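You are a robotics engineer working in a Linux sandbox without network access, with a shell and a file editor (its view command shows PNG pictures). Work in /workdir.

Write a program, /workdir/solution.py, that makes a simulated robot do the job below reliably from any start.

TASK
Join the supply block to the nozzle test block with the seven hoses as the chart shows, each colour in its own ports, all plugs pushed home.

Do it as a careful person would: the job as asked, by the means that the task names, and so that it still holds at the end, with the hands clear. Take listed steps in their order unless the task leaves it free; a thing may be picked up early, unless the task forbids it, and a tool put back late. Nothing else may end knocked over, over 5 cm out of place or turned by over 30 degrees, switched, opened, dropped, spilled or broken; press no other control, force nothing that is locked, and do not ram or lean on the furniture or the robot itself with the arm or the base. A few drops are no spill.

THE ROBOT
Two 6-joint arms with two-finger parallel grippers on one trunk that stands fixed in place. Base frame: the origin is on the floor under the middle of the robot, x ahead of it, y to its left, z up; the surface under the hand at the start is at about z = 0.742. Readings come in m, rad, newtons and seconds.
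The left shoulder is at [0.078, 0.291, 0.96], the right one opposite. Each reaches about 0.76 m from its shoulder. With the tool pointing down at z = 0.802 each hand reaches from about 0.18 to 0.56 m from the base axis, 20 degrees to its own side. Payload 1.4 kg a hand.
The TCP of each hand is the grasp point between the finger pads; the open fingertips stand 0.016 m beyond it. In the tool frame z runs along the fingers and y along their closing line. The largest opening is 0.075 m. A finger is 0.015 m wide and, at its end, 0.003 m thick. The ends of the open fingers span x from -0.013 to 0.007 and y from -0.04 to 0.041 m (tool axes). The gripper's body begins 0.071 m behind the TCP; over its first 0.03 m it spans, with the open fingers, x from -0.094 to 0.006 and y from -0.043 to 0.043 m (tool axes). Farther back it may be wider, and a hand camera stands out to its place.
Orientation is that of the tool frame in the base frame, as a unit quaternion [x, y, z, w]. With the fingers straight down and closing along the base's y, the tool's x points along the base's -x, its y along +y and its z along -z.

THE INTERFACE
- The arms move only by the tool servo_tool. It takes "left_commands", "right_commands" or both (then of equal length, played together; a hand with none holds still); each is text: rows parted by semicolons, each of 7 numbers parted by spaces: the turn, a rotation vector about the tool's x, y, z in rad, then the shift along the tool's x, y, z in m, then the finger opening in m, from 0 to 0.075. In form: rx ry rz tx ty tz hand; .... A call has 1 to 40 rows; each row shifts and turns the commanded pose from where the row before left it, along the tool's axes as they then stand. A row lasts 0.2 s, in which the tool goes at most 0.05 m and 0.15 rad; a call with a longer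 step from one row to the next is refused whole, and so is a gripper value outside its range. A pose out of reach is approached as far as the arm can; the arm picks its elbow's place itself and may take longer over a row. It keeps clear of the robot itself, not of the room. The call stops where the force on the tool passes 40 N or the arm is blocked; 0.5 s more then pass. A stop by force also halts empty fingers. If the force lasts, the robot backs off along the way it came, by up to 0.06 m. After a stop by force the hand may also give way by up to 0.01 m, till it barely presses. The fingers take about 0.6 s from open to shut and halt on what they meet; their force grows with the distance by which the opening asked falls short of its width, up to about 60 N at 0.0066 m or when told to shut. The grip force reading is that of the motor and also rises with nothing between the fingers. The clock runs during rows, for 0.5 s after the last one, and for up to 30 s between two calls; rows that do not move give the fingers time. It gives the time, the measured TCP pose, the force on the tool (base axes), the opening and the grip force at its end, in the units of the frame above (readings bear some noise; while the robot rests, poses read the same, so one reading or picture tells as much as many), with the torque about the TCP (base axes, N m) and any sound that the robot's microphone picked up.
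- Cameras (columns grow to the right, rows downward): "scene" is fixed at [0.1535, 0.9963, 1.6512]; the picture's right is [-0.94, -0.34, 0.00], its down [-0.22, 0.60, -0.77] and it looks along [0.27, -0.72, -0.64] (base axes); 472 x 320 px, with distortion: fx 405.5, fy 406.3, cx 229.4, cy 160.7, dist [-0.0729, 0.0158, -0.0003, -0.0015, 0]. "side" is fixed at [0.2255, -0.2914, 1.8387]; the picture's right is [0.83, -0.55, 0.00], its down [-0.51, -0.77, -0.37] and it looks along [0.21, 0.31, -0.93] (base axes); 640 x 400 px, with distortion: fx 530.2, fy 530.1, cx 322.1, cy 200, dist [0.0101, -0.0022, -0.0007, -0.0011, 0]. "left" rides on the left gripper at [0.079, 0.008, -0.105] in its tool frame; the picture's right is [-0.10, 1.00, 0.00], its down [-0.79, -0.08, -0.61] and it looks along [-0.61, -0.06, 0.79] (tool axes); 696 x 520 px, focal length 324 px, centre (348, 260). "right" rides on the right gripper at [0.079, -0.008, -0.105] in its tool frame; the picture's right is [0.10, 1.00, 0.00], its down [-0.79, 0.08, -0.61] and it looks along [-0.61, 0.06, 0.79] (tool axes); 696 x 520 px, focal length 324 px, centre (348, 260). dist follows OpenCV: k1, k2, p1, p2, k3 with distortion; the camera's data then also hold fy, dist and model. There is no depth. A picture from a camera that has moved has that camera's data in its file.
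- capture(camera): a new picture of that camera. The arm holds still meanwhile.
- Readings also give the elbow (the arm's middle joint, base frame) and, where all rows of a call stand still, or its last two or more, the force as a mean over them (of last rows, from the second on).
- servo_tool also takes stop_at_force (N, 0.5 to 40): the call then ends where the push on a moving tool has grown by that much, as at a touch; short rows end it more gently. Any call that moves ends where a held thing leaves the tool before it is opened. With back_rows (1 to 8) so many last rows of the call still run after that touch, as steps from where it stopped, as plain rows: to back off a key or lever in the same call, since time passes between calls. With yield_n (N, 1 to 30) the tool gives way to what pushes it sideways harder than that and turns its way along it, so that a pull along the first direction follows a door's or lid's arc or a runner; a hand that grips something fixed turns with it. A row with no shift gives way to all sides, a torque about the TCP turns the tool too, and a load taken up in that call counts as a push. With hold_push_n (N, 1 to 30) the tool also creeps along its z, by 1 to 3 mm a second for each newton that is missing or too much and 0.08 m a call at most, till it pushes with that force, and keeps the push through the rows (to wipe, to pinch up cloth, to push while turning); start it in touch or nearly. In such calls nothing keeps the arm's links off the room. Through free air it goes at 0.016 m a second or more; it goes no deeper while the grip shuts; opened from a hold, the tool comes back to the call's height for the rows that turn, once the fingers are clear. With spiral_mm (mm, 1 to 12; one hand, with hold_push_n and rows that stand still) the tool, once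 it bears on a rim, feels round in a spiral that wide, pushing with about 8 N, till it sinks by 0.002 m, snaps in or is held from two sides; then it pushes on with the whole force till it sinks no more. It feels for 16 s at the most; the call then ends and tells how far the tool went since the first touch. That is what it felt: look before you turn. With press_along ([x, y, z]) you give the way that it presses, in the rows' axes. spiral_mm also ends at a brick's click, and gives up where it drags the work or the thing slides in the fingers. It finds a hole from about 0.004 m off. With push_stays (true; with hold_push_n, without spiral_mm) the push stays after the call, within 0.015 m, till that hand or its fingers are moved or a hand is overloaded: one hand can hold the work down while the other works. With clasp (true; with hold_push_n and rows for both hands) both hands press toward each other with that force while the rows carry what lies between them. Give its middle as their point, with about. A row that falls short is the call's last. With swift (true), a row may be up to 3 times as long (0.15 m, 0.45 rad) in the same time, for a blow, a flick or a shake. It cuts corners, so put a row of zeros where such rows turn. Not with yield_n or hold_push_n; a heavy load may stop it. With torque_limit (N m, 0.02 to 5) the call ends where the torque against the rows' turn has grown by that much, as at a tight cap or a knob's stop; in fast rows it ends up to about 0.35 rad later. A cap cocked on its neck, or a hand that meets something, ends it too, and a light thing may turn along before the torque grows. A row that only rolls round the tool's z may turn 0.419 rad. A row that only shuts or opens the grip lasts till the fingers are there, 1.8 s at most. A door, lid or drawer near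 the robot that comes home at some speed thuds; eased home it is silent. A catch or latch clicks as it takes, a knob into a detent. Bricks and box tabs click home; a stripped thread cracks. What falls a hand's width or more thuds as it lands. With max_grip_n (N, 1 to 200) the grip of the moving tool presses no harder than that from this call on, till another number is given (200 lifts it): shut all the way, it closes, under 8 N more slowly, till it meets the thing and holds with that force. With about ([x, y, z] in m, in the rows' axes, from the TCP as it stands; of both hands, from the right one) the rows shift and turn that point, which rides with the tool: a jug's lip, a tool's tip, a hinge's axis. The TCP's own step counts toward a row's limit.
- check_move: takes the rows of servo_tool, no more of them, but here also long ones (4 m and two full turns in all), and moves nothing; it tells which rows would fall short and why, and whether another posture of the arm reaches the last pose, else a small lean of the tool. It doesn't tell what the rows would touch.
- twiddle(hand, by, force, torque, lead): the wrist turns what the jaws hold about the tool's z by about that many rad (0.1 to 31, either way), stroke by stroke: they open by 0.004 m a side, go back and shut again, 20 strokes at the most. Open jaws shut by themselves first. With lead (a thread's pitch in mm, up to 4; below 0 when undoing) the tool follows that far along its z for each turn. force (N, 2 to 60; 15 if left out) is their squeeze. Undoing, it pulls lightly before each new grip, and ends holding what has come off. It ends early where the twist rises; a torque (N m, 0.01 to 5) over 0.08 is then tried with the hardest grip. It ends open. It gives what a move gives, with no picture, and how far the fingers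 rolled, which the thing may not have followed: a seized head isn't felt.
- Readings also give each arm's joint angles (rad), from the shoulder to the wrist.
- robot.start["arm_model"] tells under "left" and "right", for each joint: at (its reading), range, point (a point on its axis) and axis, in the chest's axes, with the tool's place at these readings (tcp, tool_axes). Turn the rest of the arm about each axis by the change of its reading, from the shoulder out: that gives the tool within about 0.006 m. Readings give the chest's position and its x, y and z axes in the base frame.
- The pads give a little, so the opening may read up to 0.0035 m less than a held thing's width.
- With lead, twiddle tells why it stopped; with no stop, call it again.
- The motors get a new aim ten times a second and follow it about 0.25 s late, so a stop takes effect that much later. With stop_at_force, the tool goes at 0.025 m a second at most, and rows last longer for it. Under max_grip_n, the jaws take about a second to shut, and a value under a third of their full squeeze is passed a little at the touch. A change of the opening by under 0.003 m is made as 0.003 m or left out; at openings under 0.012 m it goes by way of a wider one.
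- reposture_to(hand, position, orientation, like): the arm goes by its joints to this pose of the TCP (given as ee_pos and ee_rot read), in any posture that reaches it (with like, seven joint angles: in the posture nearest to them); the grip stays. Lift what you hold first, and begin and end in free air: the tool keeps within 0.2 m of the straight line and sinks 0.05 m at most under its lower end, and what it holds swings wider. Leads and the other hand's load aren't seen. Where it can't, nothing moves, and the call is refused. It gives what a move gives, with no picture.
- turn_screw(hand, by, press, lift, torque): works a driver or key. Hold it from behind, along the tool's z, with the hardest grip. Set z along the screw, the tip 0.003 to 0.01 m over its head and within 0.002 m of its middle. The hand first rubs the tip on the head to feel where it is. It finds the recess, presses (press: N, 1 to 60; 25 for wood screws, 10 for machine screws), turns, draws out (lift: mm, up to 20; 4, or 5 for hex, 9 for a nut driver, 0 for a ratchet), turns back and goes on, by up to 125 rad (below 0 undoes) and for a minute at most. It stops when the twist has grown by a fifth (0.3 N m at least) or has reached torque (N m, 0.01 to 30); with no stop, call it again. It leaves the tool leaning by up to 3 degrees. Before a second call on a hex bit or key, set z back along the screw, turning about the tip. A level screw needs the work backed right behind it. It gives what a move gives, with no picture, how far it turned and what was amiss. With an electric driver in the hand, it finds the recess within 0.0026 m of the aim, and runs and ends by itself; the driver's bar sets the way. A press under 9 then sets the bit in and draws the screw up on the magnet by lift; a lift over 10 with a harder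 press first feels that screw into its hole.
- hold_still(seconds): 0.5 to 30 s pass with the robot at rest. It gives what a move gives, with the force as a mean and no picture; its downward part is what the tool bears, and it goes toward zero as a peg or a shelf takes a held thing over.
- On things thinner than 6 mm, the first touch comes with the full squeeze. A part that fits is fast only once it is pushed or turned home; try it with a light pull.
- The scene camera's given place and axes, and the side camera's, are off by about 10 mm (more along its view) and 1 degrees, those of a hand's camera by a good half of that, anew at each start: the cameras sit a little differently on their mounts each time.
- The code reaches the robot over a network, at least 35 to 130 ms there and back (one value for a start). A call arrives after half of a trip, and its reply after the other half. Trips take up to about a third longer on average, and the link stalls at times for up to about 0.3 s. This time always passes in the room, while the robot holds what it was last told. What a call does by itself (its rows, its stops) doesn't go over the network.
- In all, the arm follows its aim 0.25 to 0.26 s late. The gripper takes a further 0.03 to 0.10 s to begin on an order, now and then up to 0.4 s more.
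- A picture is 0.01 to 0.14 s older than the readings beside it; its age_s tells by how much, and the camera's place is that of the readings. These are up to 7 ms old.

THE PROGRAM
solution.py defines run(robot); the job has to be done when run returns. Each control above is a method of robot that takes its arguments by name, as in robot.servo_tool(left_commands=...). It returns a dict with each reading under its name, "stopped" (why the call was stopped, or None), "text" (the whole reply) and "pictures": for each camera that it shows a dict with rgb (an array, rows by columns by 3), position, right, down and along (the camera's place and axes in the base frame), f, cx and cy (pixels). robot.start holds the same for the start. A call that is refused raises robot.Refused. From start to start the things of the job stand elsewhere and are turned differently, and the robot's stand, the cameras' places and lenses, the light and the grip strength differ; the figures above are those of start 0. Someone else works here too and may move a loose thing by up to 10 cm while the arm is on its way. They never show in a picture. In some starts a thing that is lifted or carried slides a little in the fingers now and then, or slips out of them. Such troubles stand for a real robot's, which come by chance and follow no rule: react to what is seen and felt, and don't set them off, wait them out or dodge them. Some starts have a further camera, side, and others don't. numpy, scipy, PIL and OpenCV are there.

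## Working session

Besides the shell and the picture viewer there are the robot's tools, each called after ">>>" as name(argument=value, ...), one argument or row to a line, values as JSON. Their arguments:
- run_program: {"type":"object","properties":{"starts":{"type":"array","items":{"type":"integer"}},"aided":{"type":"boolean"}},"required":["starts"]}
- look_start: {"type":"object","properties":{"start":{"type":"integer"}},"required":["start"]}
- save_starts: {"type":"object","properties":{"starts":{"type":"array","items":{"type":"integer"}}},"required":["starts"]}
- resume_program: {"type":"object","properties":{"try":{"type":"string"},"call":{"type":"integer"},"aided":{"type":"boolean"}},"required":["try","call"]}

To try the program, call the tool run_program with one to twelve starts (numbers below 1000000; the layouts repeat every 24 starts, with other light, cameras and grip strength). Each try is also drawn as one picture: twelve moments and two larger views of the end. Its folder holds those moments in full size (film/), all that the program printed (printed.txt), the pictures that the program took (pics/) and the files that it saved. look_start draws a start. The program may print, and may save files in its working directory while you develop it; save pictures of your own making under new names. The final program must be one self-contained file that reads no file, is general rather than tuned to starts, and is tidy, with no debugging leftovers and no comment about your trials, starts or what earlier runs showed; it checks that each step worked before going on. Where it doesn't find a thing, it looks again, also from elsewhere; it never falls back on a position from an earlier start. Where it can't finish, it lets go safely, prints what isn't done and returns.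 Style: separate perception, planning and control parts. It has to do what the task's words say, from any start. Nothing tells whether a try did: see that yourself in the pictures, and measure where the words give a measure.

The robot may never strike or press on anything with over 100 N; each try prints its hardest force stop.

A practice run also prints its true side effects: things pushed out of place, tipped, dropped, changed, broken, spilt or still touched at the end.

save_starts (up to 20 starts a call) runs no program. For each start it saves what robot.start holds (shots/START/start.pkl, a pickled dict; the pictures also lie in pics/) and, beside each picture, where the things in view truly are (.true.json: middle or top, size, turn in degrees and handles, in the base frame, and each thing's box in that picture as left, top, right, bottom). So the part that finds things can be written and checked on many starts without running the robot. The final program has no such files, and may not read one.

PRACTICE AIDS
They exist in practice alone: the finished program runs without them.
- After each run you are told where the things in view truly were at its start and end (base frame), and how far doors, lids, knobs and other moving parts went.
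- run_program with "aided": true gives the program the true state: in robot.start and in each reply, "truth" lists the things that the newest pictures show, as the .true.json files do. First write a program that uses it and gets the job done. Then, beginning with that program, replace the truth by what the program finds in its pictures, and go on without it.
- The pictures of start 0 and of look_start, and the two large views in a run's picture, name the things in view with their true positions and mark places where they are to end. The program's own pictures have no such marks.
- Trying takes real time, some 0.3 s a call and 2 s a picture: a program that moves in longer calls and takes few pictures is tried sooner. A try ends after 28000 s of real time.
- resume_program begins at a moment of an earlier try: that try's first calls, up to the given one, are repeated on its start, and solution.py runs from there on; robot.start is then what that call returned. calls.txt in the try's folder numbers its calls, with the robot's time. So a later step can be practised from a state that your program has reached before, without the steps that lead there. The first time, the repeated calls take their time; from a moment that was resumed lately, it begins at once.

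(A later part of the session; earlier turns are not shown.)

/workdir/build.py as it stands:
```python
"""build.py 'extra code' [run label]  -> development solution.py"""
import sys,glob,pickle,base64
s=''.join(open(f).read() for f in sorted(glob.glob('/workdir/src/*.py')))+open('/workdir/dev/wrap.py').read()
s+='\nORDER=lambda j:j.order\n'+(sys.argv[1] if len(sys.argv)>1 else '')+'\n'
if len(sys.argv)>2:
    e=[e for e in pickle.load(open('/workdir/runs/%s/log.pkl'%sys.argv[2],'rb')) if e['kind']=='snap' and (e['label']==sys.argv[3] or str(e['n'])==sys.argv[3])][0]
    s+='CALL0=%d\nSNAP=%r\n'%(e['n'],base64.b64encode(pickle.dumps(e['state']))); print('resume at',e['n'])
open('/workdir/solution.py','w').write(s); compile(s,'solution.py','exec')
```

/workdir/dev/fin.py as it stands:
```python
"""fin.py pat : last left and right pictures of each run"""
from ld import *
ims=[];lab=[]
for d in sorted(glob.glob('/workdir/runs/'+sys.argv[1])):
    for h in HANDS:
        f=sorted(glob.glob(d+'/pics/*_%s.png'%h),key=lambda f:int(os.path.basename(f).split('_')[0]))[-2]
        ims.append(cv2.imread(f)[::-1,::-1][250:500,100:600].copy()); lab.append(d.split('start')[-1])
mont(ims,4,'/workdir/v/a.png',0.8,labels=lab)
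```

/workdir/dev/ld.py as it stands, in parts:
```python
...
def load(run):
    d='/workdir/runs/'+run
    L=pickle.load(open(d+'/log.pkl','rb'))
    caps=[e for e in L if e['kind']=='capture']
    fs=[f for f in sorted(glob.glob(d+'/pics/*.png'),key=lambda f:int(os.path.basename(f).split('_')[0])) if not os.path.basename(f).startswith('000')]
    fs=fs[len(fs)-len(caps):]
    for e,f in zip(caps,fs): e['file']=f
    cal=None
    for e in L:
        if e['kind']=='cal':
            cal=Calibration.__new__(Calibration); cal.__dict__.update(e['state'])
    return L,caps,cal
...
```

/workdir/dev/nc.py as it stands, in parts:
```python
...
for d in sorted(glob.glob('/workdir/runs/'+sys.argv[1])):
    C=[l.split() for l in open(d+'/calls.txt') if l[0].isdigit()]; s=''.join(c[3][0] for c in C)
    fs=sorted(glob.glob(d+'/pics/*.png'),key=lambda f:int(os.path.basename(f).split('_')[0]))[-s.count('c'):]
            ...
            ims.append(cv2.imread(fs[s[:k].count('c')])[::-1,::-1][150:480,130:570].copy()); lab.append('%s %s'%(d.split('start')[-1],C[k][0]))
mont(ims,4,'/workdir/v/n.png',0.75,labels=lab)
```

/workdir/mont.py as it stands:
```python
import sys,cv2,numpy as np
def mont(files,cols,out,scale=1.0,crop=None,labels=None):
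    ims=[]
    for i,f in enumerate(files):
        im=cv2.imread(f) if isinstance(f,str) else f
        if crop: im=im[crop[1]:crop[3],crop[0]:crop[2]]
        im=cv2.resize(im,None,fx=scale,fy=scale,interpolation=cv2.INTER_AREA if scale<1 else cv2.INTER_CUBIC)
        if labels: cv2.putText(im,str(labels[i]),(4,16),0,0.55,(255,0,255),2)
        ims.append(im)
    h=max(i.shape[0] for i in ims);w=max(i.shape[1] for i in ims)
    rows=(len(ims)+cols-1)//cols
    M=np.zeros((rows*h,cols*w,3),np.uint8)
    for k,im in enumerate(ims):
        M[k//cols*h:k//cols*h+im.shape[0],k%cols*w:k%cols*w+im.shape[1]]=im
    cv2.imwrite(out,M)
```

>>> run_program(
  starts=[2412,2413,2414,2415,2416,2417,2418,2419,2420,2421,2422,2423],
)

```text
start 2412: the program ran to its end; ended at 802 s after 420 calls; force stops 1, the hardest at 40 N; side effects: none; picture: runs/043_start2412/film.png
truly, at the start (base frame, m): white hose middle [0.475, 0.226, 0.744]; white hose plug middle [0.327, 0.225, 0.747], turned 90.0 degrees; white hose plug middle [0.623, 0.226, 0.747], turned 90.0 degrees; yellow hose middle [0.463, 0.185, 0.744]; yellow hose plug middle [0.315, 0.192, 0.747], turned 87.0 degrees; yellow hose plug middle [0.612, 0.178, 0.747], turned 88.0 degrees; orange hose middle [0.582, 0.153, 0.744]; orange hose plug middle [0.435, 0.132, 0.747], turned 98.0 degrees; orange hose plug middle [0.728, 0.174, 0.747], turned 98.0 degrees; black hose middle [0.532, 0.089, 0.744]; black hose plug middle [0.384, 0.098, 0.747], turned 87.0 degrees; black hose plug middle [0.68, 0.081, 0.747], turned 87.0 degrees; blue hose middle [0.534, -0.204, 0.744]; blue hose plug middle [0.386, -0.222, 0.747], turned 99.0 degrees; blue hose plug middle [0.682, -0.188, 0.747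], turned 97.0 degrees; red hose middle [0.439, -0.236, 0.744]
truly, at the end (base frame, m): white hose middle [0.551, -0.057, 0.862]; white hose plug middle [0.568, 0.008, 0.787], turned 4.0 degrees; white hose plug middle [0.532, -0.116, 0.787], turned -10.0 degrees; yellow hose middle [0.556, -0.065, 0.861]; yellow hose plug middle [0.532, 0.006, 0.787], turned 27.0 degrees; yellow hose plug middle [0.568, -0.117, 0.787], turned -23.0 degrees; orange hose middle [0.479, -0.057, 0.863]; orange hose plug middle [0.496, 0.008, 0.787], turned 9.0 degrees; orange hose plug middle [0.46, -0.117, 0.787], turned -33.0 degrees; black hose middle [0.481, -0.055, 0.861]; black hose plug middle [0.46, 0.008, 0.787], turned 11.0 degrees; black hose plug middle [0.496, -0.117, 0.787], turned -25.0 degrees; blue hose middle [0.406, -0.053, 0.862]; blue hose plug middle [0.388, -0.117, 0.787], turned -167.0 degrees; blue hose plug middle [0.424, 0.008, 0.787], turned 162.0 degrees; red hose middle [0.37, -0.051, 0.862]
All seven hoses are connected.

start 2413: the program ran to its end; ended at 773 s after 409 calls; force stops 1, the hardest at 40 N; side effects: none; picture: runs/043_start2413/film.png
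truly, at the start (base frame, m): white hose middle [0.411, 0.23, 0.744]; white hose plug middle [0.263, 0.225, 0.747], turned 92.0 degrees; white hose plug middle [0.559, 0.234, 0.747], turned 92.0 degrees; yellow hose middle [0.439, 0.186, 0.744]; yellow hose plug middle [0.29, 0.187, 0.747], turned 90.0 degrees; yellow hose plug middle [0.587, 0.186, 0.747], turned 90.0 degrees; orange hose middle [0.422, 0.152, 0.744]; orange hose plug middle [0.274, 0.154, 0.747], turned 89.0 degrees; orange hose plug middle [0.57, 0.149, 0.747], turned 89.0 degrees; black hose middle [0.463, 0.098, 0.744]; black hose plug middle [0.316, 0.08, 0.747], turned 97.0 degrees; black hose plug middle [0.61, 0.116, 0.747], turned 97.0 degrees; blue hose middle [0.538, -0.257, 0.744]; blue hose plug middle [0.396, -0.301, 0.747], turned 111.0 degrees; blue hose plug middle [0.683, -0.23, 0.747], turned 97.0 degrees; red hose middle [0.4, -0.216, 0.744]
truly, at the end (base frame, m): white hose middle [0.5, -0.057, 0.863]; white hose plug middle [0.518, 0.007, 0.787], turned 1.0 degrees; white hose plug middle [0.482, -0.117, 0.787], turned -9.0 degrees; yellow hose middle [0.505, -0.063, 0.861]; yellow hose plug middle [0.482, 0.007, 0.787], turned 1.0 degrees; yellow hose plug middle [0.518, -0.117, 0.787], turned -14.0 degrees; orange hose middle [0.428, -0.057, 0.862]; orange hose plug middle [0.446, 0.007, 0.787], turned 5.0 degrees; orange hose plug middle [0.41, -0.117, 0.787], turned -22.0 degrees; black hose middle [0.433, -0.061, 0.861]; black hose plug middle [0.41, 0.007, 0.787], turned 29.0 degrees; black hose plug middle [0.446, -0.117, 0.787], turned -51.0 degrees; blue hose middle [0.356, -0.054, 0.862]; blue hose plug middle [0.338, -0.117, 0.787], turned -178.0 degrees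; blue hose plug middle [0.374, 0.007, 0.787], turned 166.0 degrees; red hose middle [0.32, -0.051, 0.862]
All seven hoses are connected.

start 2414: the program ran to its end; ended at 797 s after 419 calls; force stops 1, the hardest at 40 N; side effects: none; picture: runs/043_start2414/film.png
truly, at the start (base frame, m): white hose middle [0.499, 0.186, 0.75]; white hose plug middle [0.352, 0.205, 0.747], turned -97.0 degrees; white hose plug middle [0.645, 0.159, 0.747], turned -102.0 degrees; yellow hose middle [0.448, 0.181, 0.745]; yellow hose plug middle [0.3, 0.186, 0.747], turned 86.0 degrees; yellow hose plug middle [0.597, 0.18, 0.748], turned 91.0 degrees; orange hose middle [0.539, 0.188, 0.744]; orange hose plug middle [0.397, 0.145, 0.747], turned 106.0 degrees; orange hose plug middle [0.68, 0.235, 0.747], turned 110.0 degrees; black hose middle [0.478, 0.112, 0.744]; black hose plug middle [0.333, 0.083, 0.747], turned 101.0 degrees; black hose plug middle [0.623, 0.141, 0.747], turned 101.0 degrees; blue hose middle [0.483, -0.205, 0.744]; blue hose plug middle [0.335, -0.219, 0.747], turned 95.0 degrees; blue hose plug middle [0.631, -0.192, 0.747], turned 95.0 degrees; red hose middle [0.526, -0.282, 0.744]
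truly, at the end (base frame, m): white hose middle [0.552, -0.059, 0.862]; white hose plug middle [0.568, 0.007, 0.787], turned 160.0 degrees; white hose plug middle [0.532, -0.117, 0.787], turned -143.0 degrees; yellow hose middle [0.556, -0.064, 0.86]; yellow hose plug middle [0.532, 0.007, 0.787], turned 10.0 degrees; yellow hose plug middle [0.568, -0.117, 0.787], turned -16.0 degrees; orange hose middle [0.478, -0.055, 0.863]; orange hose plug middle [0.496, 0.008, 0.787], turned 4.0 degrees; orange hose plug middle [0.46, -0.117, 0.787], turned -24.0 degrees; black hose middle [0.481, -0.06, 0.861]; black hose plug middle [0.46, 0.007, 0.787], turned 25.0 degrees; black hose plug middle [0.496, -0.117, 0.787], turned -47.0 degrees; blue hose middle [0.408, -0.05, 0.862]; blue hose plug middle [0.388, -0.117, 0.787], turned -179.0 degrees; blue hose plug middle [0.424, 0.007, 0.787], turned 160.0 degrees; red hose middle [0.372, -0.056, 0.863]
All seven hoses are connected.

start 2415: the program ran to its end; ended at 765 s after 381 calls; force stops 0; side effects: none; picture: runs/043_start2415/film.png
truly, at the start (base frame, m): white hose middle [0.462, 0.285, 0.744]; white hose plug middle [0.314, 0.285, 0.747], turned 90.0 degrees; white hose plug middle [0.61, 0.285, 0.747], turned 90.0 degrees; yellow hose middle [0.45, 0.246, 0.744]; yellow hose plug middle [0.302, 0.243, 0.747], turned 91.0 degrees; yellow hose plug middle [0.598, 0.249, 0.747], turned 91.0 degrees; orange hose middle [0.455, 0.187, 0.744]; orange hose plug middle [0.307, 0.187, 0.747], turned 90.0 degrees; orange hose plug middle [0.603, 0.188, 0.747], turned 90.0 degrees; black hose middle [0.439, 0.152, 0.744]; black hose plug middle [0.291, 0.156, 0.747], turned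 89.0 degrees; black hose plug middle [0.587, 0.149, 0.747], turned 89.0 degrees; blue hose middle [0.554, -0.185, 0.744]; blue hose plug middle [0.407, -0.16, 0.747], turned 81.0 degrees; blue hose plug middle [0.701, -0.204, 0.747], turned 84.0 degrees; red hose middle [0.487, -0.225, 0.744]
truly, at the end (base frame, m): white hose middle [0.551, -0.009, 0.862]; white hose plug middle [0.568, 0.057, 0.787], turned 4.0 degrees; white hose plug middle [0.532, -0.067, 0.787], turned -25.0 degrees; yellow hose middle [0.556, -0.014, 0.861]; yellow hose plug middle [0.532, 0.056, 0.787], turned 10.0 degrees; yellow hose plug middle [0.568, -0.067, 0.787], turned -21.0 degrees; orange hose middle [0.477, -0.007, 0.862]; orange hose plug middle [0.496, 0.057, 0.787], turned 1.0 degrees; orange hose plug middle [0.46, -0.067, 0.787], turned -21.0 degrees; black hose middle [0.481, -0.011, 0.862]; black hose plug middle [0.46, 0.057, 0.787], turned -3.0 degrees; black hose plug middle [0.496, -0.067, 0.787], turned -14.0 degrees; blue hose middle [0.407, -0.003, 0.862]; blue hose plug middle [0.388, -0.067, 0.787], turned 156.0 degrees; blue hose plug middle [0.424, 0.057, 0.787], turned 168.0 degrees; red hose middle [0.373, 0.0, 0.862]
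All seven hoses are connected.

start 2416: the program ran to its end; ended at 905 s after 447 calls; force stops 0; side effects: none; picture: runs/043_start2416/film.png
truly, at the start (base frame, m): white hose middle [0.506, 0.181, 0.744]; white hose plug middle [0.358, 0.18, 0.747], turned 90.0 degrees; white hose plug middle [0.655, 0.181, 0.747], turned 90.0 degrees; yellow hose middle [0.453, 0.147, 0.744]; yellow hose plug middle [0.305, 0.146, 0.747], turned 91.0 degrees; yellow hose plug middle [0.602, 0.149, 0.747], turned 91.0 degrees; orange hose middle [0.532, 0.111, 0.744]; orange hose plug middle [0.386, 0.085, 0.747], turned 100.0 degrees; orange hose plug middle [0.678, 0.136, 0.747], turned 100.0 degrees; black hose middle [0.503, 0.045, 0.744]; black hose plug middle [0.355, 0.048, 0.747], turned 89.0 degrees; black hose plug middle [0.651, 0.042, 0.747], turned 89.0 degrees; blue hose middle [0.465, -0.264, 0.744]; blue hose plug middle [0.317, -0.257, 0.747], turned 87.0 degrees; blue hose plug middle [0.613, -0.271, 0.747], turned 87.0 degrees; red hose middle [0.444, -0.316, 0.744]
truly, at the end (base frame, m): white hose middle [0.551, -0.106, 0.862]; white hose plug middle [0.568, -0.043, 0.787], turned 3.0 degrees; white hose plug middle [0.532, -0.167, 0.787], turned -33.0 degrees; yellow hose middle [0.554, -0.113, 0.861]; yellow hose plug middle [0.532, -0.043, 0.787], turned 5.0 degrees; yellow hose plug middle [0.568, -0.167, 0.787], turned -16.0 degrees; orange hose middle [0.479, -0.109, 0.862]; orange hose plug middle [0.496, -0.043, 0.787], turned 10.0 degrees; orange hose plug middle [0.46, -0.167, 0.787], turned -22.0 degrees; black hose middle [0.484, -0.115, 0.861]; black hose plug middle [0.46, -0.044, 0.787], turned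 17.0 degrees; black hose plug middle [0.496, -0.167, 0.787], turned -23.0 degrees; blue hose middle [0.41, -0.104, 0.862]; blue hose plug middle [0.388, -0.167, 0.787], turned 152.0 degrees; blue hose plug middle [0.424, -0.043, 0.787], turned 160.0 degrees; red hose middle [0.372, -0.102, 0.862]
Setback: the plug is no longer where it was seen.
Setback: the plug is no longer where it was seen.
Setback: the plug is no longer where it was seen.
Setback: the plug is no longer where it was seen.
Setback: the plug is no longer where it was seen.
All seven hoses are connected.

start 2417: the program ran to its end; ended at 802 s after 399 calls; force stops 2, the hardest at 40 N; side effects: none; picture: runs/043_start2417/film.png
truly, at the start (base frame, m): white hose middle [0.412, 0.185, 0.744]; white hose plug middle [0.264, 0.185, 0.747], turned 90.0 degrees; white hose plug middle [0.56, 0.185, 0.747], turned 90.0 degrees; yellow hose middle [0.471, 0.147, 0.744]; yellow hose plug middle [0.323, 0.148, 0.747], turned 90.0 degrees; yellow hose plug middle [0.62, 0.145, 0.747], turned 90.0 degrees; orange hose middle [0.425, 0.091, 0.744]; orange hose plug middle [0.277, 0.089, 0.747], turned 91.0 degrees; orange hose plug middle [0.573, 0.093, 0.747], turned 91.0 degrees; black hose middle [0.393, 0.036, 0.744]; black hose plug middle [0.244, 0.023, 0.747], turned 92.0 degrees; black hose plug middle [0.54, 0.034, 0.747], turned 92.0 degrees; blue hose middle [0.43, -0.279, 0.744]; blue hose plug middle [0.282, -0.278, 0.747], turned 90.0 degrees; blue hose plug middle [0.578, -0.279, 0.747], turned 90.0 degrees; red hose middle [0.415, -0.311, 0.744]
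truly, at the end (base frame, m): white hose middle [0.501, -0.108, 0.862]; white hose plug middle [0.518, -0.043, 0.787], turned 0.0 degrees; white hose plug middle [0.482, -0.167, 0.787], turned -20.0 degrees; yellow hose middle [0.504, -0.112, 0.861]; yellow hose plug middle [0.482, -0.043, 0.787], turned -3.0 degrees; yellow hose plug middle [0.518, -0.167, 0.787], turned -9.0 degrees; orange hose middle [0.428, -0.107, 0.862]; orange hose plug middle [0.446, -0.043, 0.787], turned -1.0 degrees; orange hose plug middle [0.41, -0.167, 0.787], turned -11.0 degrees; black hose middle [0.432, -0.109, 0.859]; black hose plug middle [0.446, -0.167, 0.787], turned 4.0 degrees; black hose plug middle [0.41, -0.043, 0.787], turned -105.0 degrees; blue hose middle [0.359, -0.102, 0.862]; blue hose plug middle [0.338, -0.167, 0.787], turned 167.0 degrees; blue hose plug middle [0.374, -0.043, 0.787], turned 153.0 degrees; red hose middle [0.322, -0.103, 0.862]
All seven hoses are connected.

start 2418: the program ran to its end; ended at 748 s after 384 calls; force stops 1, the hardest at 40 N; side effects: none; picture: runs/043_start2418/film.png
truly, at the start (base frame, m): white hose middle [0.444, 0.224, 0.744]; white hose plug middle [0.296, 0.222, 0.747], turned 91.0 degrees; white hose plug middle [0.592, 0.225, 0.747], turned 91.0 degrees; yellow hose middle [0.476, 0.18, 0.744]; yellow hose plug middle [0.328, 0.182, 0.747], turned 89.0 degrees; yellow hose plug middle [0.624, 0.178, 0.747], turned 89.0 degrees; orange hose middle [0.49, 0.136, 0.744]; orange hose plug middle [0.342, 0.136, 0.747], turned 90.0 degrees; orange hose plug middle [0.639, 0.136, 0.747], turned 90.0 degrees; black hose middle [0.458, 0.091, 0.744]; black hose plug middle [0.31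, 0.1, 0.747], turned 87.0 degrees; black hose plug middle [0.606, 0.083, 0.747], turned 87.0 degrees; blue hose middle [0.555, -0.225, 0.744]; blue hose plug middle [0.409, -0.199, 0.747], turned 80.0 degrees; blue hose plug middle [0.701, -0.252, 0.747], turned 80.0 degrees; red hose middle [0.436, -0.255, 0.744]
truly, at the end (base frame, m): white hose middle [0.549, -0.057, 0.863]; white hose plug middle [0.568, 0.007, 0.787], turned 4.0 degrees; white hose plug middle [0.532, -0.117, 0.787], turned -20.0 degrees; yellow hose middle [0.551, -0.06, 0.861]; yellow hose plug middle [0.532, 0.007, 0.787], turned 3.0 degrees; yellow hose plug middle [0.568, -0.117, 0.787], turned -23.0 degrees; orange hose middle [0.478, -0.057, 0.863]; orange hose plug middle [0.496, 0.007, 0.787], turned 2.0 degrees; orange hose plug middle [0.46, -0.117, 0.787], turned -20.0 degrees; black hose middle [0.482, -0.06, 0.862]; black hose plug middle [0.46, 0.006, 0.787], turned -21.0 degrees; black hose plug middle [0.496, -0.117, 0.787], turned 19.0 degrees; blue hose middle [0.408, -0.054, 0.862]; blue hose plug middle [0.388, -0.117, 0.787], turned 155.0 degrees; blue hose plug middle [0.424, 0.007, 0.787], turned 161.0 degrees; red hose middle [0.372, -0.054, 0.862]
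All seven hoses are connected.

start 2419: the program ran to its end; ended at 829 s after 432 calls; force stops 1, the hardest at 40 N; side effects: none; picture: runs/043_start2419/film.png
truly, at the start (base frame, m): white hose middle [0.47, 0.267, 0.744]; white hose plug middle [0.321, 0.267, 0.747], turned 90.0 degrees; white hose plug middle [0.618, 0.266, 0.747], turned 90.0 degrees; yellow hose middle [0.408, 0.23, 0.744]; yellow hose plug middle [0.259, 0.229, 0.747], turned 90.0 degrees; yellow hose plug middle [0.556, 0.23, 0.747], turned 90.0 degrees; orange hose middle [0.495, 0.185, 0.744]; orange hose plug middle [0.347, 0.181, 0.747], turned 91.0 degrees; orange hose plug middle [0.643, 0.188, 0.747], turned 91.0 degrees; black hose middle [0.409, 0.135, 0.744]; black hose plug middle [0.26, 0.128, 0.747], turned 90.0 degrees; black hose plug middle [0.557, 0.128, 0.747], turned 90.0 degrees; blue hose middle [0.461, -0.156, 0.744]; blue hose plug middle [0.314, -0.175, 0.747], turned 97.0 degrees; blue hose plug middle [0.608, -0.136, 0.747], turned 98.0 degrees; red hose middle [0.437, -0.209, 0.744]
truly, at the end (base frame, m): white hose middle [0.499, -0.008, 0.862]; white hose plug middle [0.518, 0.058, 0.787], turned 6.0 degrees; white hose plug middle [0.482, -0.067, 0.787], turned -25.0 degrees; yellow hose middle [0.503, -0.01, 0.862]; yellow hose plug middle [0.482, 0.057, 0.787], turned 4.0 degrees; yellow hose plug middle [0.518, -0.067, 0.787], turned -7.0 degrees; orange hose middle [0.429, -0.011, 0.863]; orange hose plug middle [0.446, 0.057, 0.788], turned 9.0 degrees; orange hose plug middle [0.41, -0.067, 0.787], turned -15.0 degrees; black hose middle [0.435, -0.016, 0.859]; black hose plug middle [0.446, -0.067, 0.787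], turned 84.0 degrees; black hose plug middle [0.41, 0.056, 0.787], turned 14.0 degrees; blue hose middle [0.36, 0.001, 0.862]; blue hose plug middle [0.338, -0.067, 0.787], turned -164.0 degrees; blue hose plug middle [0.374, 0.057, 0.787], turned 131.0 degrees; red hose middle [0.32, -0.003, 0.862]
All seven hoses are connected.

start 2420: the program ran to its end; ended at 815 s after 418 calls; force stops 1, the hardest at 40 N; side effects: none; picture: runs/043_start2420/film.png
truly, at the start (base frame, m): white hose middle [0.46, 0.227, 0.744]; white hose plug middle [0.312, 0.223, 0.747], turned 91.0 degrees; white hose plug middle [0.608, 0.231, 0.747], turned 91.0 degrees; yellow hose middle [0.455, 0.186, 0.744]; yellow hose plug middle [0.307, 0.191, 0.747], turned 88.0 degrees; yellow hose plug middle [0.603, 0.181, 0.747], turned 88.0 degrees; orange hose middle [0.499, 0.142, 0.744]; orange hose plug middle [0.351, 0.146, 0.747], turned 88.0 degrees; orange hose plug middle [0.647, 0.137, 0.747], turned 88.0 degrees; black hose middle [0.532, 0.107, 0.744]; black hose plug middle [0.384, 0.113, 0.747], turned 87.0 degrees; black hose plug middle [0.68, 0.1, 0.747], turned 87.0 degrees; blue hose middle [0.543, -0.216, 0.744]; blue hose plug middle [0.395, -0.217, 0.747], turned 91.0 degrees; blue hose plug middle [0.691, -0.214, 0.747], turned 91.0 degrees; red hose middle [0.54, -0.299, 0.744]
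truly, at the end (base frame, m): white hose middle [0.549, -0.056, 0.863]; white hose plug middle [0.568, 0.008, 0.787], turned 3.0 degrees; white hose plug middle [0.532, -0.117, 0.787], turned -9.0 degrees; yellow hose middle [0.55, -0.059, 0.861]; yellow hose plug middle [0.532, 0.008, 0.787], turned 1.0 degrees; yellow hose plug middle [0.568, -0.117, 0.787], turned -7.0 degrees; orange hose middle [0.478, -0.058, 0.863]; orange hose plug middle [0.496, 0.007, 0.787], turned 4.0 degrees; orange hose plug middle [0.46, -0.117, 0.787], turned -8.0 degrees; black hose middle [0.48, -0.055, 0.861]; black hose plug middle [0.46, 0.008, 0.787], turned 7.0 degrees; black hose plug middle [0.496, -0.117, 0.787], turned -25.0 degrees; blue hose middle [0.407, -0.055, 0.862]; blue hose plug middle [0.388, -0.117, 0.787], turned 179.0 degrees; blue hose plug middle [0.424, 0.007, 0.787], turned 172.0 degrees; red hose middle [0.371, -0.056, 0.862]
All seven hoses are connected.

start 2421: the program ran to its end; ended at 806 s after 414 calls; force stops 0; side effects: none; picture: runs/043_start2421/film.png
truly, at the start (base frame, m): white hose middle [0.462, 0.335, 0.744]; white hose plug middle [0.314, 0.335, 0.747], turned 90.0 degrees; white hose plug middle [0.61, 0.335, 0.747], turned 90.0 degrees; yellow hose middle [0.467, 0.288, 0.744]; yellow hose plug middle [0.319, 0.289, 0.747], turned 89.0 degrees; yellow hose plug middle [0.616, 0.286, 0.747], turned 89.0 degrees; orange hose middle [0.476, 0.248, 0.744]; orange hose plug middle [0.328, 0.256, 0.747], turned 87.0 degrees; orange hose plug middle [0.624, 0.239, 0.747], turned 87.0 degrees; black hose middle [0.454, 0.196, 0.744]; black hose plug middle [0.306, 0.179, 0.747], turned 100.0 degrees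; black hose plug middle [0.602, 0.205, 0.747], turned 93.0 degrees; blue hose middle [0.467, -0.113, 0.744]; blue hose plug middle [0.319, -0.106, 0.747], turned 87.0 degrees; blue hose plug middle [0.615, -0.12, 0.747], turned 87.0 degrees; red hose middle [0.446, -0.152, 0.744]
truly, at the end (base frame, m): white hose middle [0.549, 0.042, 0.862]; white hose plug middle [0.568, 0.107, 0.787], turned 4.0 degrees; white hose plug middle [0.532, -0.017, 0.787], turned -8.0 degrees; yellow hose middle [0.556, 0.038, 0.861]; yellow hose plug middle [0.532, 0.107, 0.787], turned 18.0 degrees; yellow hose plug middle [0.568, -0.017, 0.787], turned -14.0 degrees; orange hose middle [0.476, 0.043, 0.862]; orange hose plug middle [0.496, 0.107, 0.787], turned 6.0 degrees; orange hose plug middle [0.46, -0.017, 0.787], turned -11.0 degrees; black hose middle [0.48, 0.041, 0.861]; black hose plug middle [0.46, 0.108, 0.787], turned 22.0 degrees; black hose plug middle [0.496, -0.017, 0.787], turned -33.0 degrees; blue hose middle [0.409, 0.048, 0.862]; blue hose plug middle [0.388, -0.017, 0.787], turned 156.0 degrees; blue hose plug middle [0.424, 0.107, 0.787], turned 159.0 degrees; red hose middle [0.371, 0.049, 0.862]
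All seven hoses are connected.

start 2422: the program ran to its end; ended at 833 s after 419 calls; force stops 1, the hardest at 40 N; side effects: none; picture: runs/043_start2422/film.png
truly, at the start (base frame, m): white hose middle [0.402, 0.18, 0.744]; white hose plug middle [0.254, 0.178, 0.747], turned 91.0 degrees; white hose plug middle [0.55, 0.181, 0.747], turned 91.0 degrees; yellow hose middle [0.396, 0.133, 0.744]; yellow hose plug middle [0.248, 0.137, 0.747], turned 88.0 degrees; yellow hose plug middle [0.544, 0.128, 0.747], turned 88.0 degrees; orange hose middle [0.386, 0.098, 0.744]; orange hose plug middle [0.238, 0.099, 0.747], turned 90.0 degrees; orange hose plug middle [0.535, 0.097, 0.747], turned 90.0 degrees; black hose middle [0.458, 0.044, 0.744]; black hose plug middle [0.31, 0.035, 0.747], turned 93.0 degrees; black hose plug middle [0.606, 0.052, 0.747], turned 93.0 degrees; blue hose middle [0.487, -0.279, 0.744]; blue hose plug middle [0.347, -0.329, 0.747], turned 115.0 degrees; blue hose plug middle [0.631, -0.252, 0.747], turned 96.0 degrees; red hose middle [0.397, -0.264, 0.75]
truly, at the end (base frame, m): white hose middle [0.5, -0.107, 0.862]; white hose plug middle [0.518, -0.043, 0.787], turned 3.0 degrees; white hose plug middle [0.482, -0.167, 0.787], turned -6.0 degrees; yellow hose middle [0.504, -0.113, 0.861]; yellow hose plug middle [0.482, -0.043, 0.787], turned 6.0 degrees; yellow hose plug middle [0.518, -0.167, 0.787], turned -8.0 degrees; orange hose middle [0.427, -0.106, 0.863]; orange hose plug middle [0.446, -0.043, 0.787], turned 3.0 degrees; orange hose plug middle [0.41, -0.167, 0.787], turned -14.0 degrees; black hose middle [0.43, -0.108, 0.862]; black hose plug middle [0.41, -0.043, 0.787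], turned 14.0 degrees; black hose plug middle [0.446, -0.167, 0.787], turned -36.0 degrees; blue hose middle [0.359, -0.102, 0.862]; blue hose plug middle [0.338, -0.167, 0.787], turned 171.0 degrees; blue hose plug middle [0.374, -0.043, 0.787], turned 155.0 degrees; red hose middle [0.322, -0.103, 0.862]
Setback: the fingers did not close on the plug.
All seven hoses are connected.

start 2423: the program ran to its end; ended at 733 s after 383 calls; force stops 1, the hardest at 40 N; side effects: none; picture: runs/043_start2423/film.png
truly, at the start (base frame, m): white hose middle [0.479, 0.26, 0.744]; white hose plug middle [0.331, 0.268, 0.747], turned 87.0 degrees; white hose plug middle [0.627, 0.252, 0.747], turned 87.0 degrees; yellow hose middle [0.398, 0.271, 0.753]; yellow hose plug middle [0.251, 0.283, 0.747], turned 85.0 degrees; yellow hose plug middle [0.546, 0.257, 0.747], turned 85.0 degrees; orange hose middle [0.42, 0.19, 0.745]; orange hose plug middle [0.271, 0.193, 0.747], turned 88.0 degrees; orange hose plug middle [0.568, 0.19, 0.748], turned 91.0 degrees; black hose middle [0.504, 0.179, 0.744]; black hose plug middle [0.357, 0.154, 0.747], turned 100.0 degrees; black hose plug middle [0.65, 0.205, 0.747], turned 100.0 degrees; blue hose middle [0.485, -0.162, 0.744]; blue hose plug middle [0.338, -0.182, 0.747], turned 98.0 degrees; blue hose plug middle [0.632, -0.143, 0.747], turned 98.0 degrees; red hose middle [0.409, -0.204, 0.744]
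truly, at the end (base frame, m): white hose middle [0.501, -0.008, 0.862]; white hose plug middle [0.518, 0.058, 0.787], turned 5.0 degrees; white hose plug middle [0.482, -0.067, 0.787], turned -23.0 degrees; yellow hose middle [0.505, -0.01, 0.863]; yellow hose plug middle [0.482, 0.056, 0.787], turned -18.0 degrees; yellow hose plug middle [0.518, -0.067, 0.787], turned 20.0 degrees; orange hose middle [0.429, -0.007, 0.862]; orange hose plug middle [0.446, 0.057, 0.787], turned 6.0 degrees; orange hose plug middle [0.41, -0.066, 0.787], turned -24.0 degrees; black hose middle [0.434, -0.014, 0.861]; black hose plug middle [0.41, 0.056, 0.788], turned 1.0 degrees; black hose plug middle [0.446, -0.067, 0.787], turned -13.0 degrees; blue hose middle [0.357, 0.0, 0.862]; blue hose plug middle [0.338, -0.067, 0.787], turned 154.0 degrees; blue hose plug middle [0.374, 0.057, 0.787], turned 161.0 degrees; red hose middle [0.323, -0.006, 0.861]
All seven hoses are connected.
```

```bash
cd /workdir && export OMP_NUM_THREADS=1 && awk '{printf "%s", substr($4,1,1)} NR%100==0{print " " NR}' runs/043_start2416/calls.txt; echo; cd dev; python3 fin.py '043*' | head -5; python3 - <<'E'
from ld import *
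import re
d='/workdir/runs/043_start2416'; ims=[];lab=[]
C=[l.split() for l in open(d+'/calls.txt') if l[0].isdigit()]; s=''.join(c[3][0] for c in C)
fs=sorted(glob.glob(d+'/pics/*.png'),key=lambda f:int(os.path.basename(f).split('_')[0]))[-s.count('c'):]
ks=[m.start()+2 for m in re.finditer('(?=cscssh)',s)]
ks.append(s.index('cscsssc',ks[-1])+2)
for k in ks:
    f=fs[s[:k].count('c')]; ims.append(cv2.imread(f)[::-1,::-1].copy()); lab.append(C[k][0]+' '+os.path.basename(f))
print(lab); mont(ims,3,'/workdir/v/n.png',0.6,labels=lab)
E
```

```text
shshcshcshcshcshcshcshcshcshshcshcshcshcshcshcshcshcshshcshcscssscssshccscsscssccssccssssssccssccsss 100
sshcscssshcscssshcscssshcscssssshcscssshcscssscssshccscsscsssshccscscsscssccssccssssssccssccssssshcs 200
cssscssshccscsscssccssccssssssccssccssssshcscssscssshccscscsscssccssccssssssccssccssssshcscssscssshc 300
cscsscsssshccscsscssccssccssssssccssccssssshcscssscssshccscscscsscssccssccssssssccssccssssshcscssscs 400
sshccscscscsscssccssccssssssccssccssssshccshccsTraceback (most recent call last):
  File "<stdin>", line 7, in <module>
IndexError: list index out of range
```

View /workdir/v/n.png

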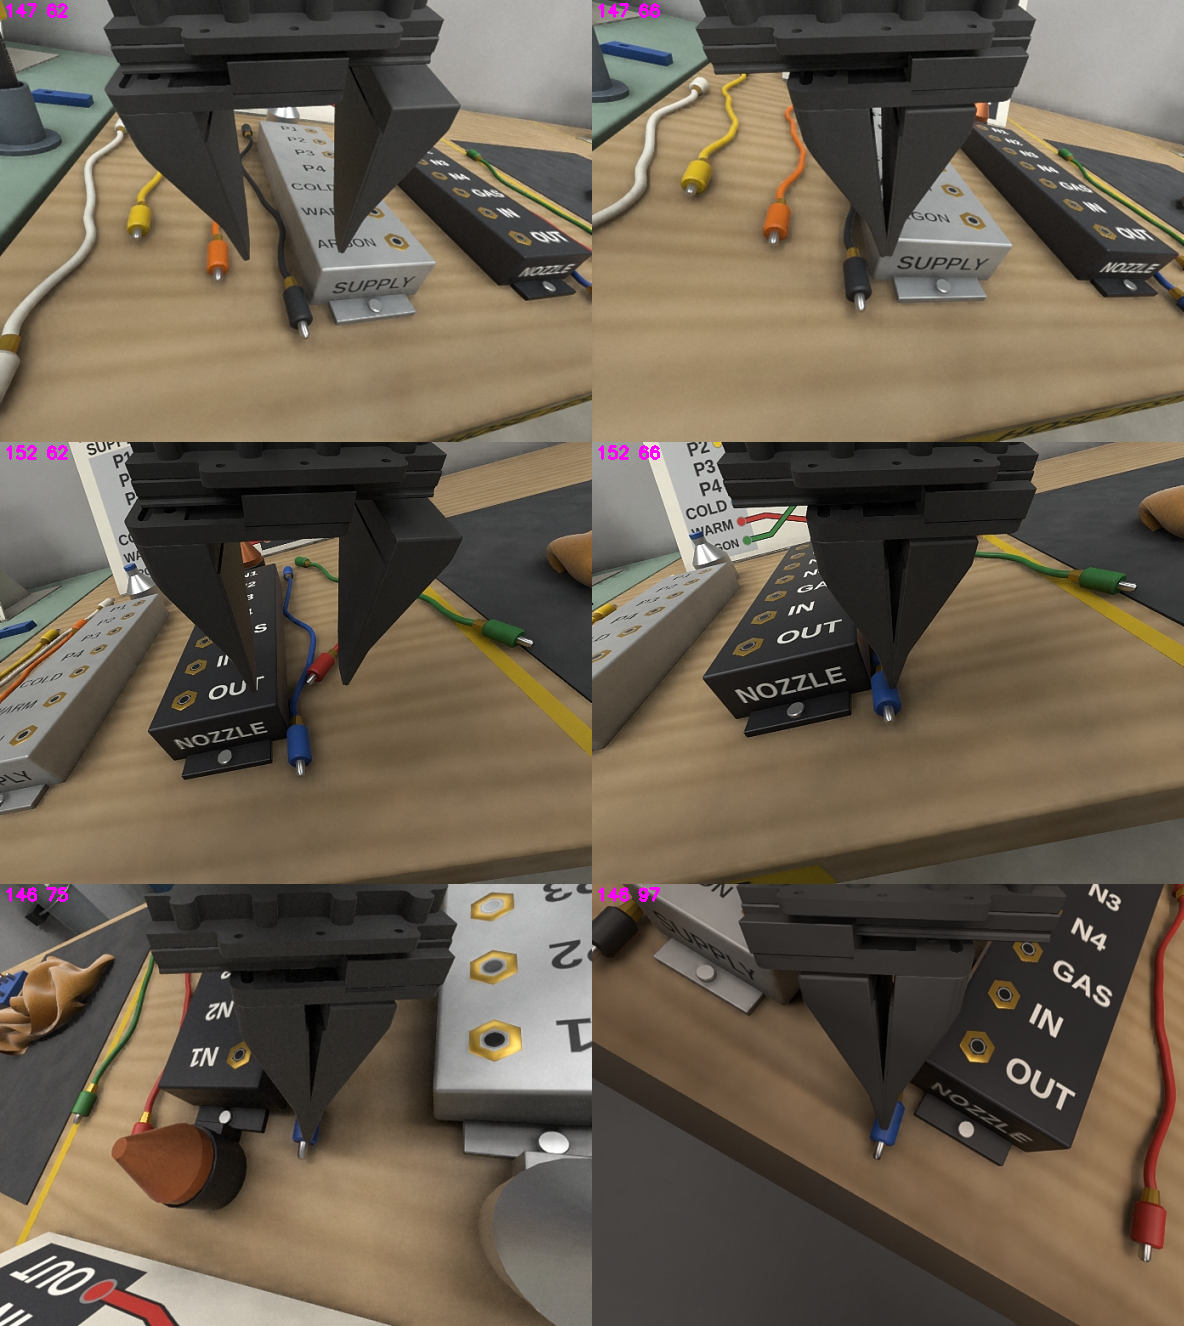

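View /workdir/v/a.png

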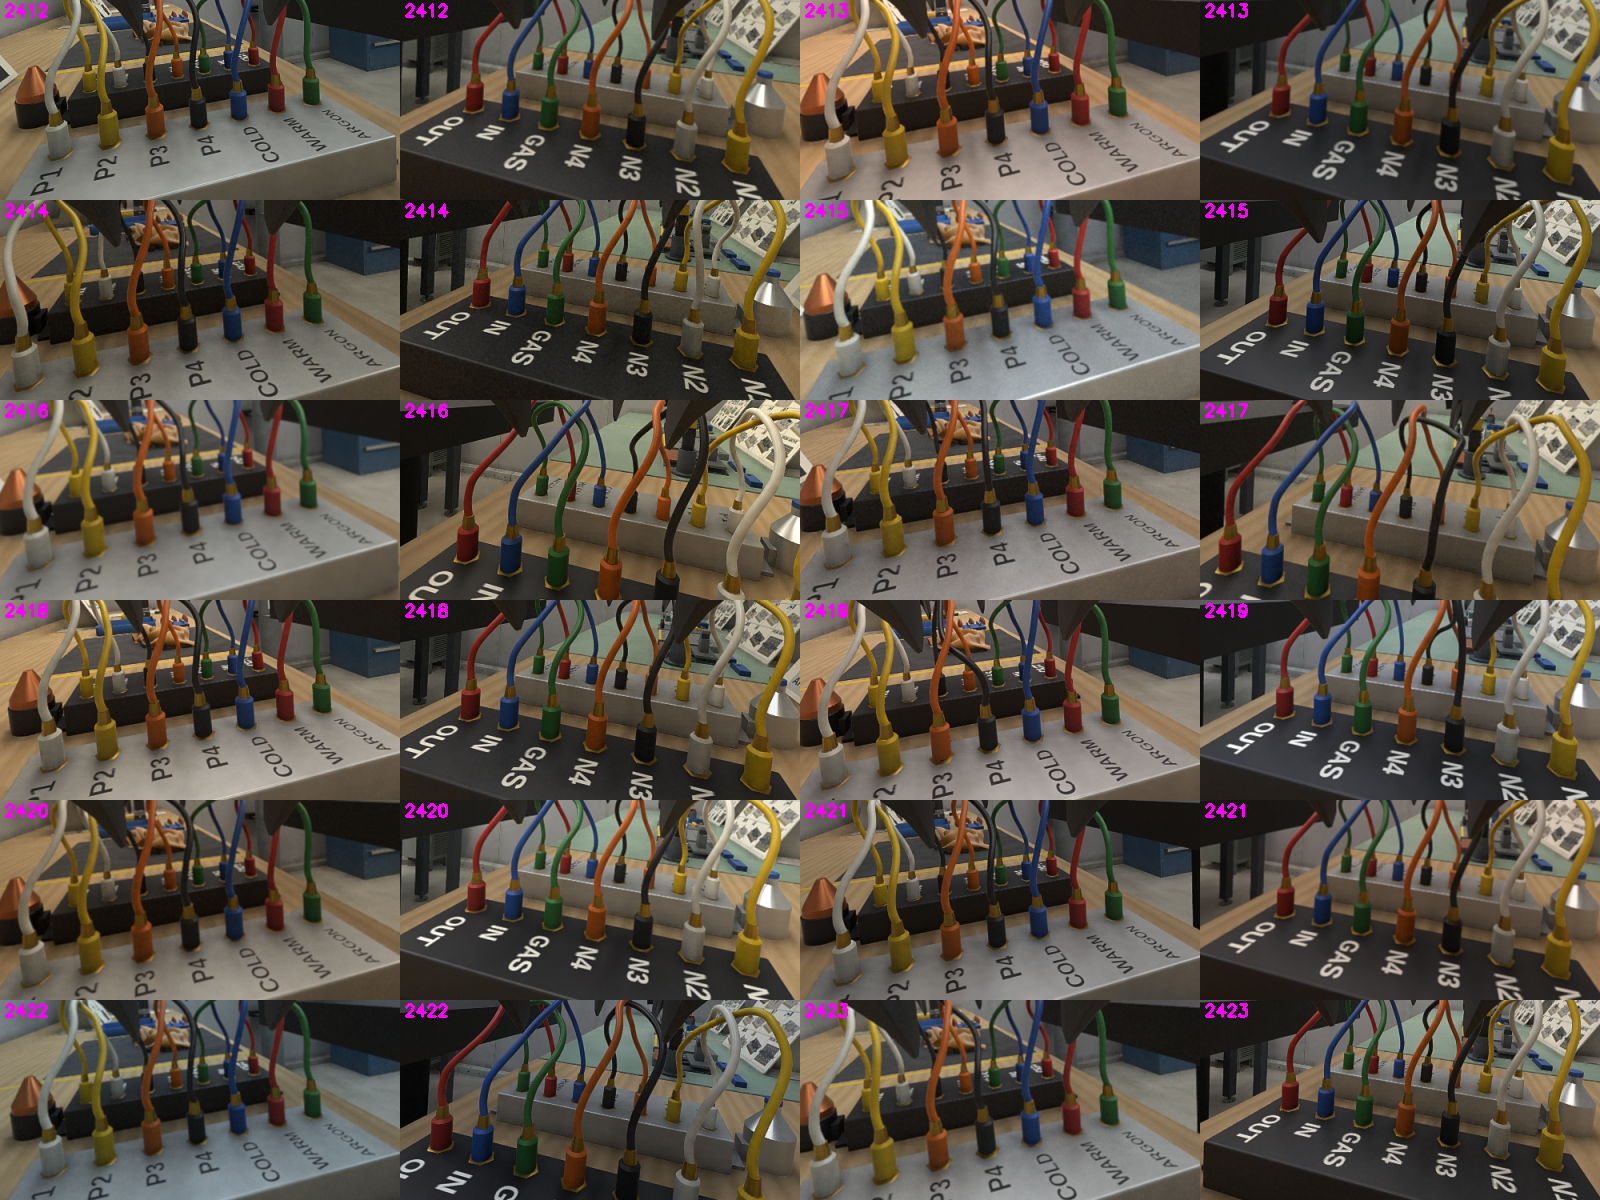

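```bash
cd /workdir/dev && export OMP_NUM_THREADS=1 && python3 - <<'E'
from ld import *
import re
d='/workdir/runs/043_start2416'; ims=[];lab=[]
C=[l.split() for l in open(d+'/calls.txt') if l[0].isdigit()]; s=''.join(c[3][0] for c in C)
fs=sorted(glob.glob(d+'/pics/*.png'),key=lambda f:int(os.path.basename(f).split('_')[0]))[-s.count('c'):]
ks=[m.start()+3 for m in re.finditer('(?=hcscsss+h)',s)]
ks=[ks[0]-2,ks[0],ks[-1],s.index('cscsssc',ks[-1])+2]
for k in ks:
    f=fs[s[:k].count('c')]; ims.append(cv2.imread(f)[::-1,::-1][150:].copy()); lab.append(C[k][0]+' '+os.path.basename(f))
print(lab); mont(ims,2,'/workdir/v/n2.png',0.8,labels=lab)
E
grep -n "def is_painted" -A16 ../src/c_plugs.py | cut -c1-135; grep -n "def lying_plugs" -A26 ../src/c_plugs.py | cut -c1-135
```

```text
['104 129_left.png', '106 132_right.png', '136 168_right.png', '143 176_left.png']
91:def is_painted(picture, colour, plug):
92-    """Whether the plug's barrel shows that colour, and more of it than of any other."""
93-    across = unit(np.cross(plug.axis, plug.centre - picture.camera[:3, 3]))
94-    uv = picture.project(plug.centre + ON_BARREL[:, :2] @ [plug.axis, across])
95-    shares = {other: sample(picture.paint(other), uv).mean() for other in CHART}
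96-    return shares[colour] >= max(0.3, *shares.values())
97-
98-
99-def square_to(axis):
100-    """Two unit vectors square to the axis and to each other."""
101-    first = unit(np.cross(axis, np.eye(3)[np.argmin(abs(axis))]))
102-    return np.array([first, np.cross(axis, first)])
103-
104-
105-def fit_plug(pictures, colour, guess, belief, discord=0.002):
106-    """Refines a guess in one or two pictures; their lines of sight may pass that far apart."""
107-    rays = [unit(guess.centre - picture.camera[:3, 3]) for picture in pictures]
150:def lying_plugs(picture, colour, floor):
151-    """The plugs of that colour that lie flat on these points of the table and the blocks."""
152-    plugs = []
153-    for level in (TABLE_Z, BLOCK_TOP):
154-        centres = floor[floor[:, 2] == level] + BARREL_RADIUS * UP
155-        belief = Belief(Plug(centres[0], np.zeros(3)), [np.inf, np.inf, 0.003], [np.inf, np.inf, 0.06])
156-        plugs += search_plugs(picture, colour, centres, turn(2, np.arange(24) * np.pi / 12)[:, :, 0], belief)
157-    plugs = [plug for plug in plugs if plug.score > 0.5 and is_painted(picture, colour, plug)]
158-    rays = [unit(picture.local(plug.centre)) for plug in plugs]
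159-    return [plug for plug, ray in zip(plugs, rays)
160-            if all(other.score <= plug.score or degrees_between(ray, to_other) > 2
161-                   for other, to_other in zip(plugs, rays))]
162-
163-
164-def plugs_near(picture, colour, belief):
165-    """The plugs of that colour that one picture shows about where one is expected."""
166-    sight = belief.plug.centre - picture.camera[:3, 3]
167-    reach, lean = 2.5 * np.max(belief.centre_spread), 2.0 * np.max(belief.axis_spread)
168-
169-    def disc(radius, step):
170-        points = np.mgrid[-60:61, -60:61].reshape(2, -1).T * step
171-        return points[np.linalg.norm(points, axis=1) <= radius]
172-
173-    rays = sight + disc(reach, np.clip(reach / 12, 0.001, 0.0025)) @ square_to(unit(sight))
174-    scales = [scale for scale in 1.12**np.arange(-4, 5) if abs(scale - 1) * np.linalg.norm(sight) <= reach]
175-    centres = picture.camera[:3, 3] + np.vstack([scale * rays for scale in scales])
176-    axes = rotation(disc(lean, max(0.15, lean / 4.2)) @ square_to(belief.plug.axis)) @ belief.plug.axis
```

View /workdir/v/n2.png

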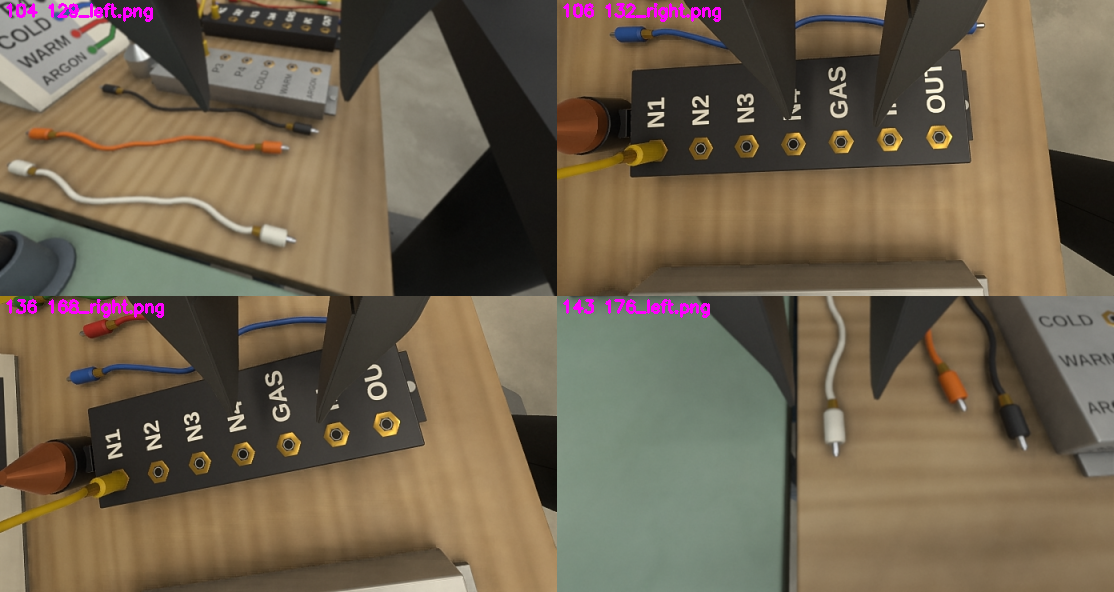

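```bash
cd /workdir && cp solution.py v/solution_043.py && rm -rf src_043 && cp -r src src_043 && python3 build.py 'TMAX=300
ORDER=lambda j:["yellow","white"]' && grep -n "def search_plugs" -A22 src/c_plugs.py | cut -c1-130
```

```text
127:def search_plugs(picture, colour, centres, axes, belief, count=5):
128-    """The best plugs in one picture near these middles and directions, the best first."""
129-    centres = centres[sample(picture.paint(colour), picture.project(centres)) > 0.1]
130-    centres, axes = np.repeat(centres, len(axes), axis=0), np.tile(axes, (len(centres), 1))
131-    promise = sum(weight * sample(picture.paint(paint), picture.project(centres + along * axes))
132-                  for paint, along, weight in ((colour, 0.007, 1), (colour, -0.006, 1), ("brass", -0.017, 2)))
133-    kept = np.argsort(-promise)[:6000]
134-    centres, axes = centres[kept], axes[kept]
135-    scores = plug_match(picture, colour, centres, axes, False) - belief.doubt(centres, axes)
136-    tips = unit(picture.local(centres + TIP_REACH * axes))
137-    plugs = []
138-    while len(plugs) < count and scores.max(initial=0) > 0.15:
139-        best = scores.argmax()
140-        plugs.append(fit_plug([picture], colour, Plug(centres[best], axes[best]), belief))
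141-        distance = np.linalg.norm(picture.local(centres[best]))
142-        scores[np.linalg.norm(tips - tips[best], axis=1) * distance < 0.012] = 0
143-    distinct = []
144-    for plug in sorted(plugs, key=lambda plug: -plug.score):
145-        if all(np.linalg.norm(plug.centre - other.centre) > 0.012 for other in distinct):
146-            distinct.append(plug)
147-    return distinct
148-
149-
```

>>> run_program(
  starts=[2416],
  aided=true,
)

```text
start 2416: the program ran to its end; ended at 304 s after 184 calls; force stops 0; side effects: none; picture: runs/044_start2416/film.png
truly, at the start (base frame, m): white hose middle [0.506, 0.181, 0.744]; white hose plug middle [0.358, 0.18, 0.747], turned 90.0 degrees; white hose plug middle [0.655, 0.181, 0.747], turned 90.0 degrees; yellow hose middle [0.453, 0.147, 0.744]; yellow hose plug middle [0.305, 0.146, 0.747], turned 91.0 degrees; yellow hose plug middle [0.602, 0.149, 0.747], turned 91.0 degrees; orange hose middle [0.532, 0.111, 0.744]; orange hose plug middle [0.386, 0.085, 0.747], turned 100.0 degrees; orange hose plug middle [0.678, 0.136, 0.747], turned 100.0 degrees; black hose middle [0.503, 0.045, 0.744]; black hose plug middle [0.355, 0.048, 0.747], turned 89.0 degrees; black hose plug middle [0.651, 0.042, 0.747], turned 89.0 degrees; blue hose middle [0.465, -0.264, 0.744]; blue hose plug middle [0.317, -0.257, 0.747], turned 87.0 degrees; blue hose plug middle [0.613, -0.271, 0.747], turned 87.0 degrees; red hose middle [0.444, -0.316, 0.744]
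truly, at the end (base frame, m): white hose middle [0.55, -0.105, 0.862]; white hose plug middle [0.568, -0.043, 0.787], turned -9.0 degrees; white hose plug middle [0.532, -0.167, 0.787], turned -32.0 degrees; yellow hose middle [0.555, -0.113, 0.861]; yellow hose plug middle [0.532, -0.043, 0.787], turned 2.0 degrees; yellow hose plug middle [0.568, -0.167, 0.787], turned -15.0 degrees; orange hose middle [0.532, 0.111, 0.744]; orange hose plug middle [0.386, 0.085, 0.747], turned 100.0 degrees; orange hose plug middle [0.678, 0.136, 0.747], turned 100.0 degrees; black hose middle [0.503, 0.045, 0.744]; black hose plug middle [0.355, 0.048, 0.747], turned 89.0 degrees; black hose plug middle [0.651, 0.042, 0.747], turned 89.0 degrees; blue hose middle [0.465, -0.264, 0.744]; blue hose plug middle [0.317, -0.257, 0.747], turned 87.0 degrees; blue hose plug middle [0.613, -0.271, 0.747], turned 87.0 degrees; red hose middle [0.444, -0.316, 0.744]
```

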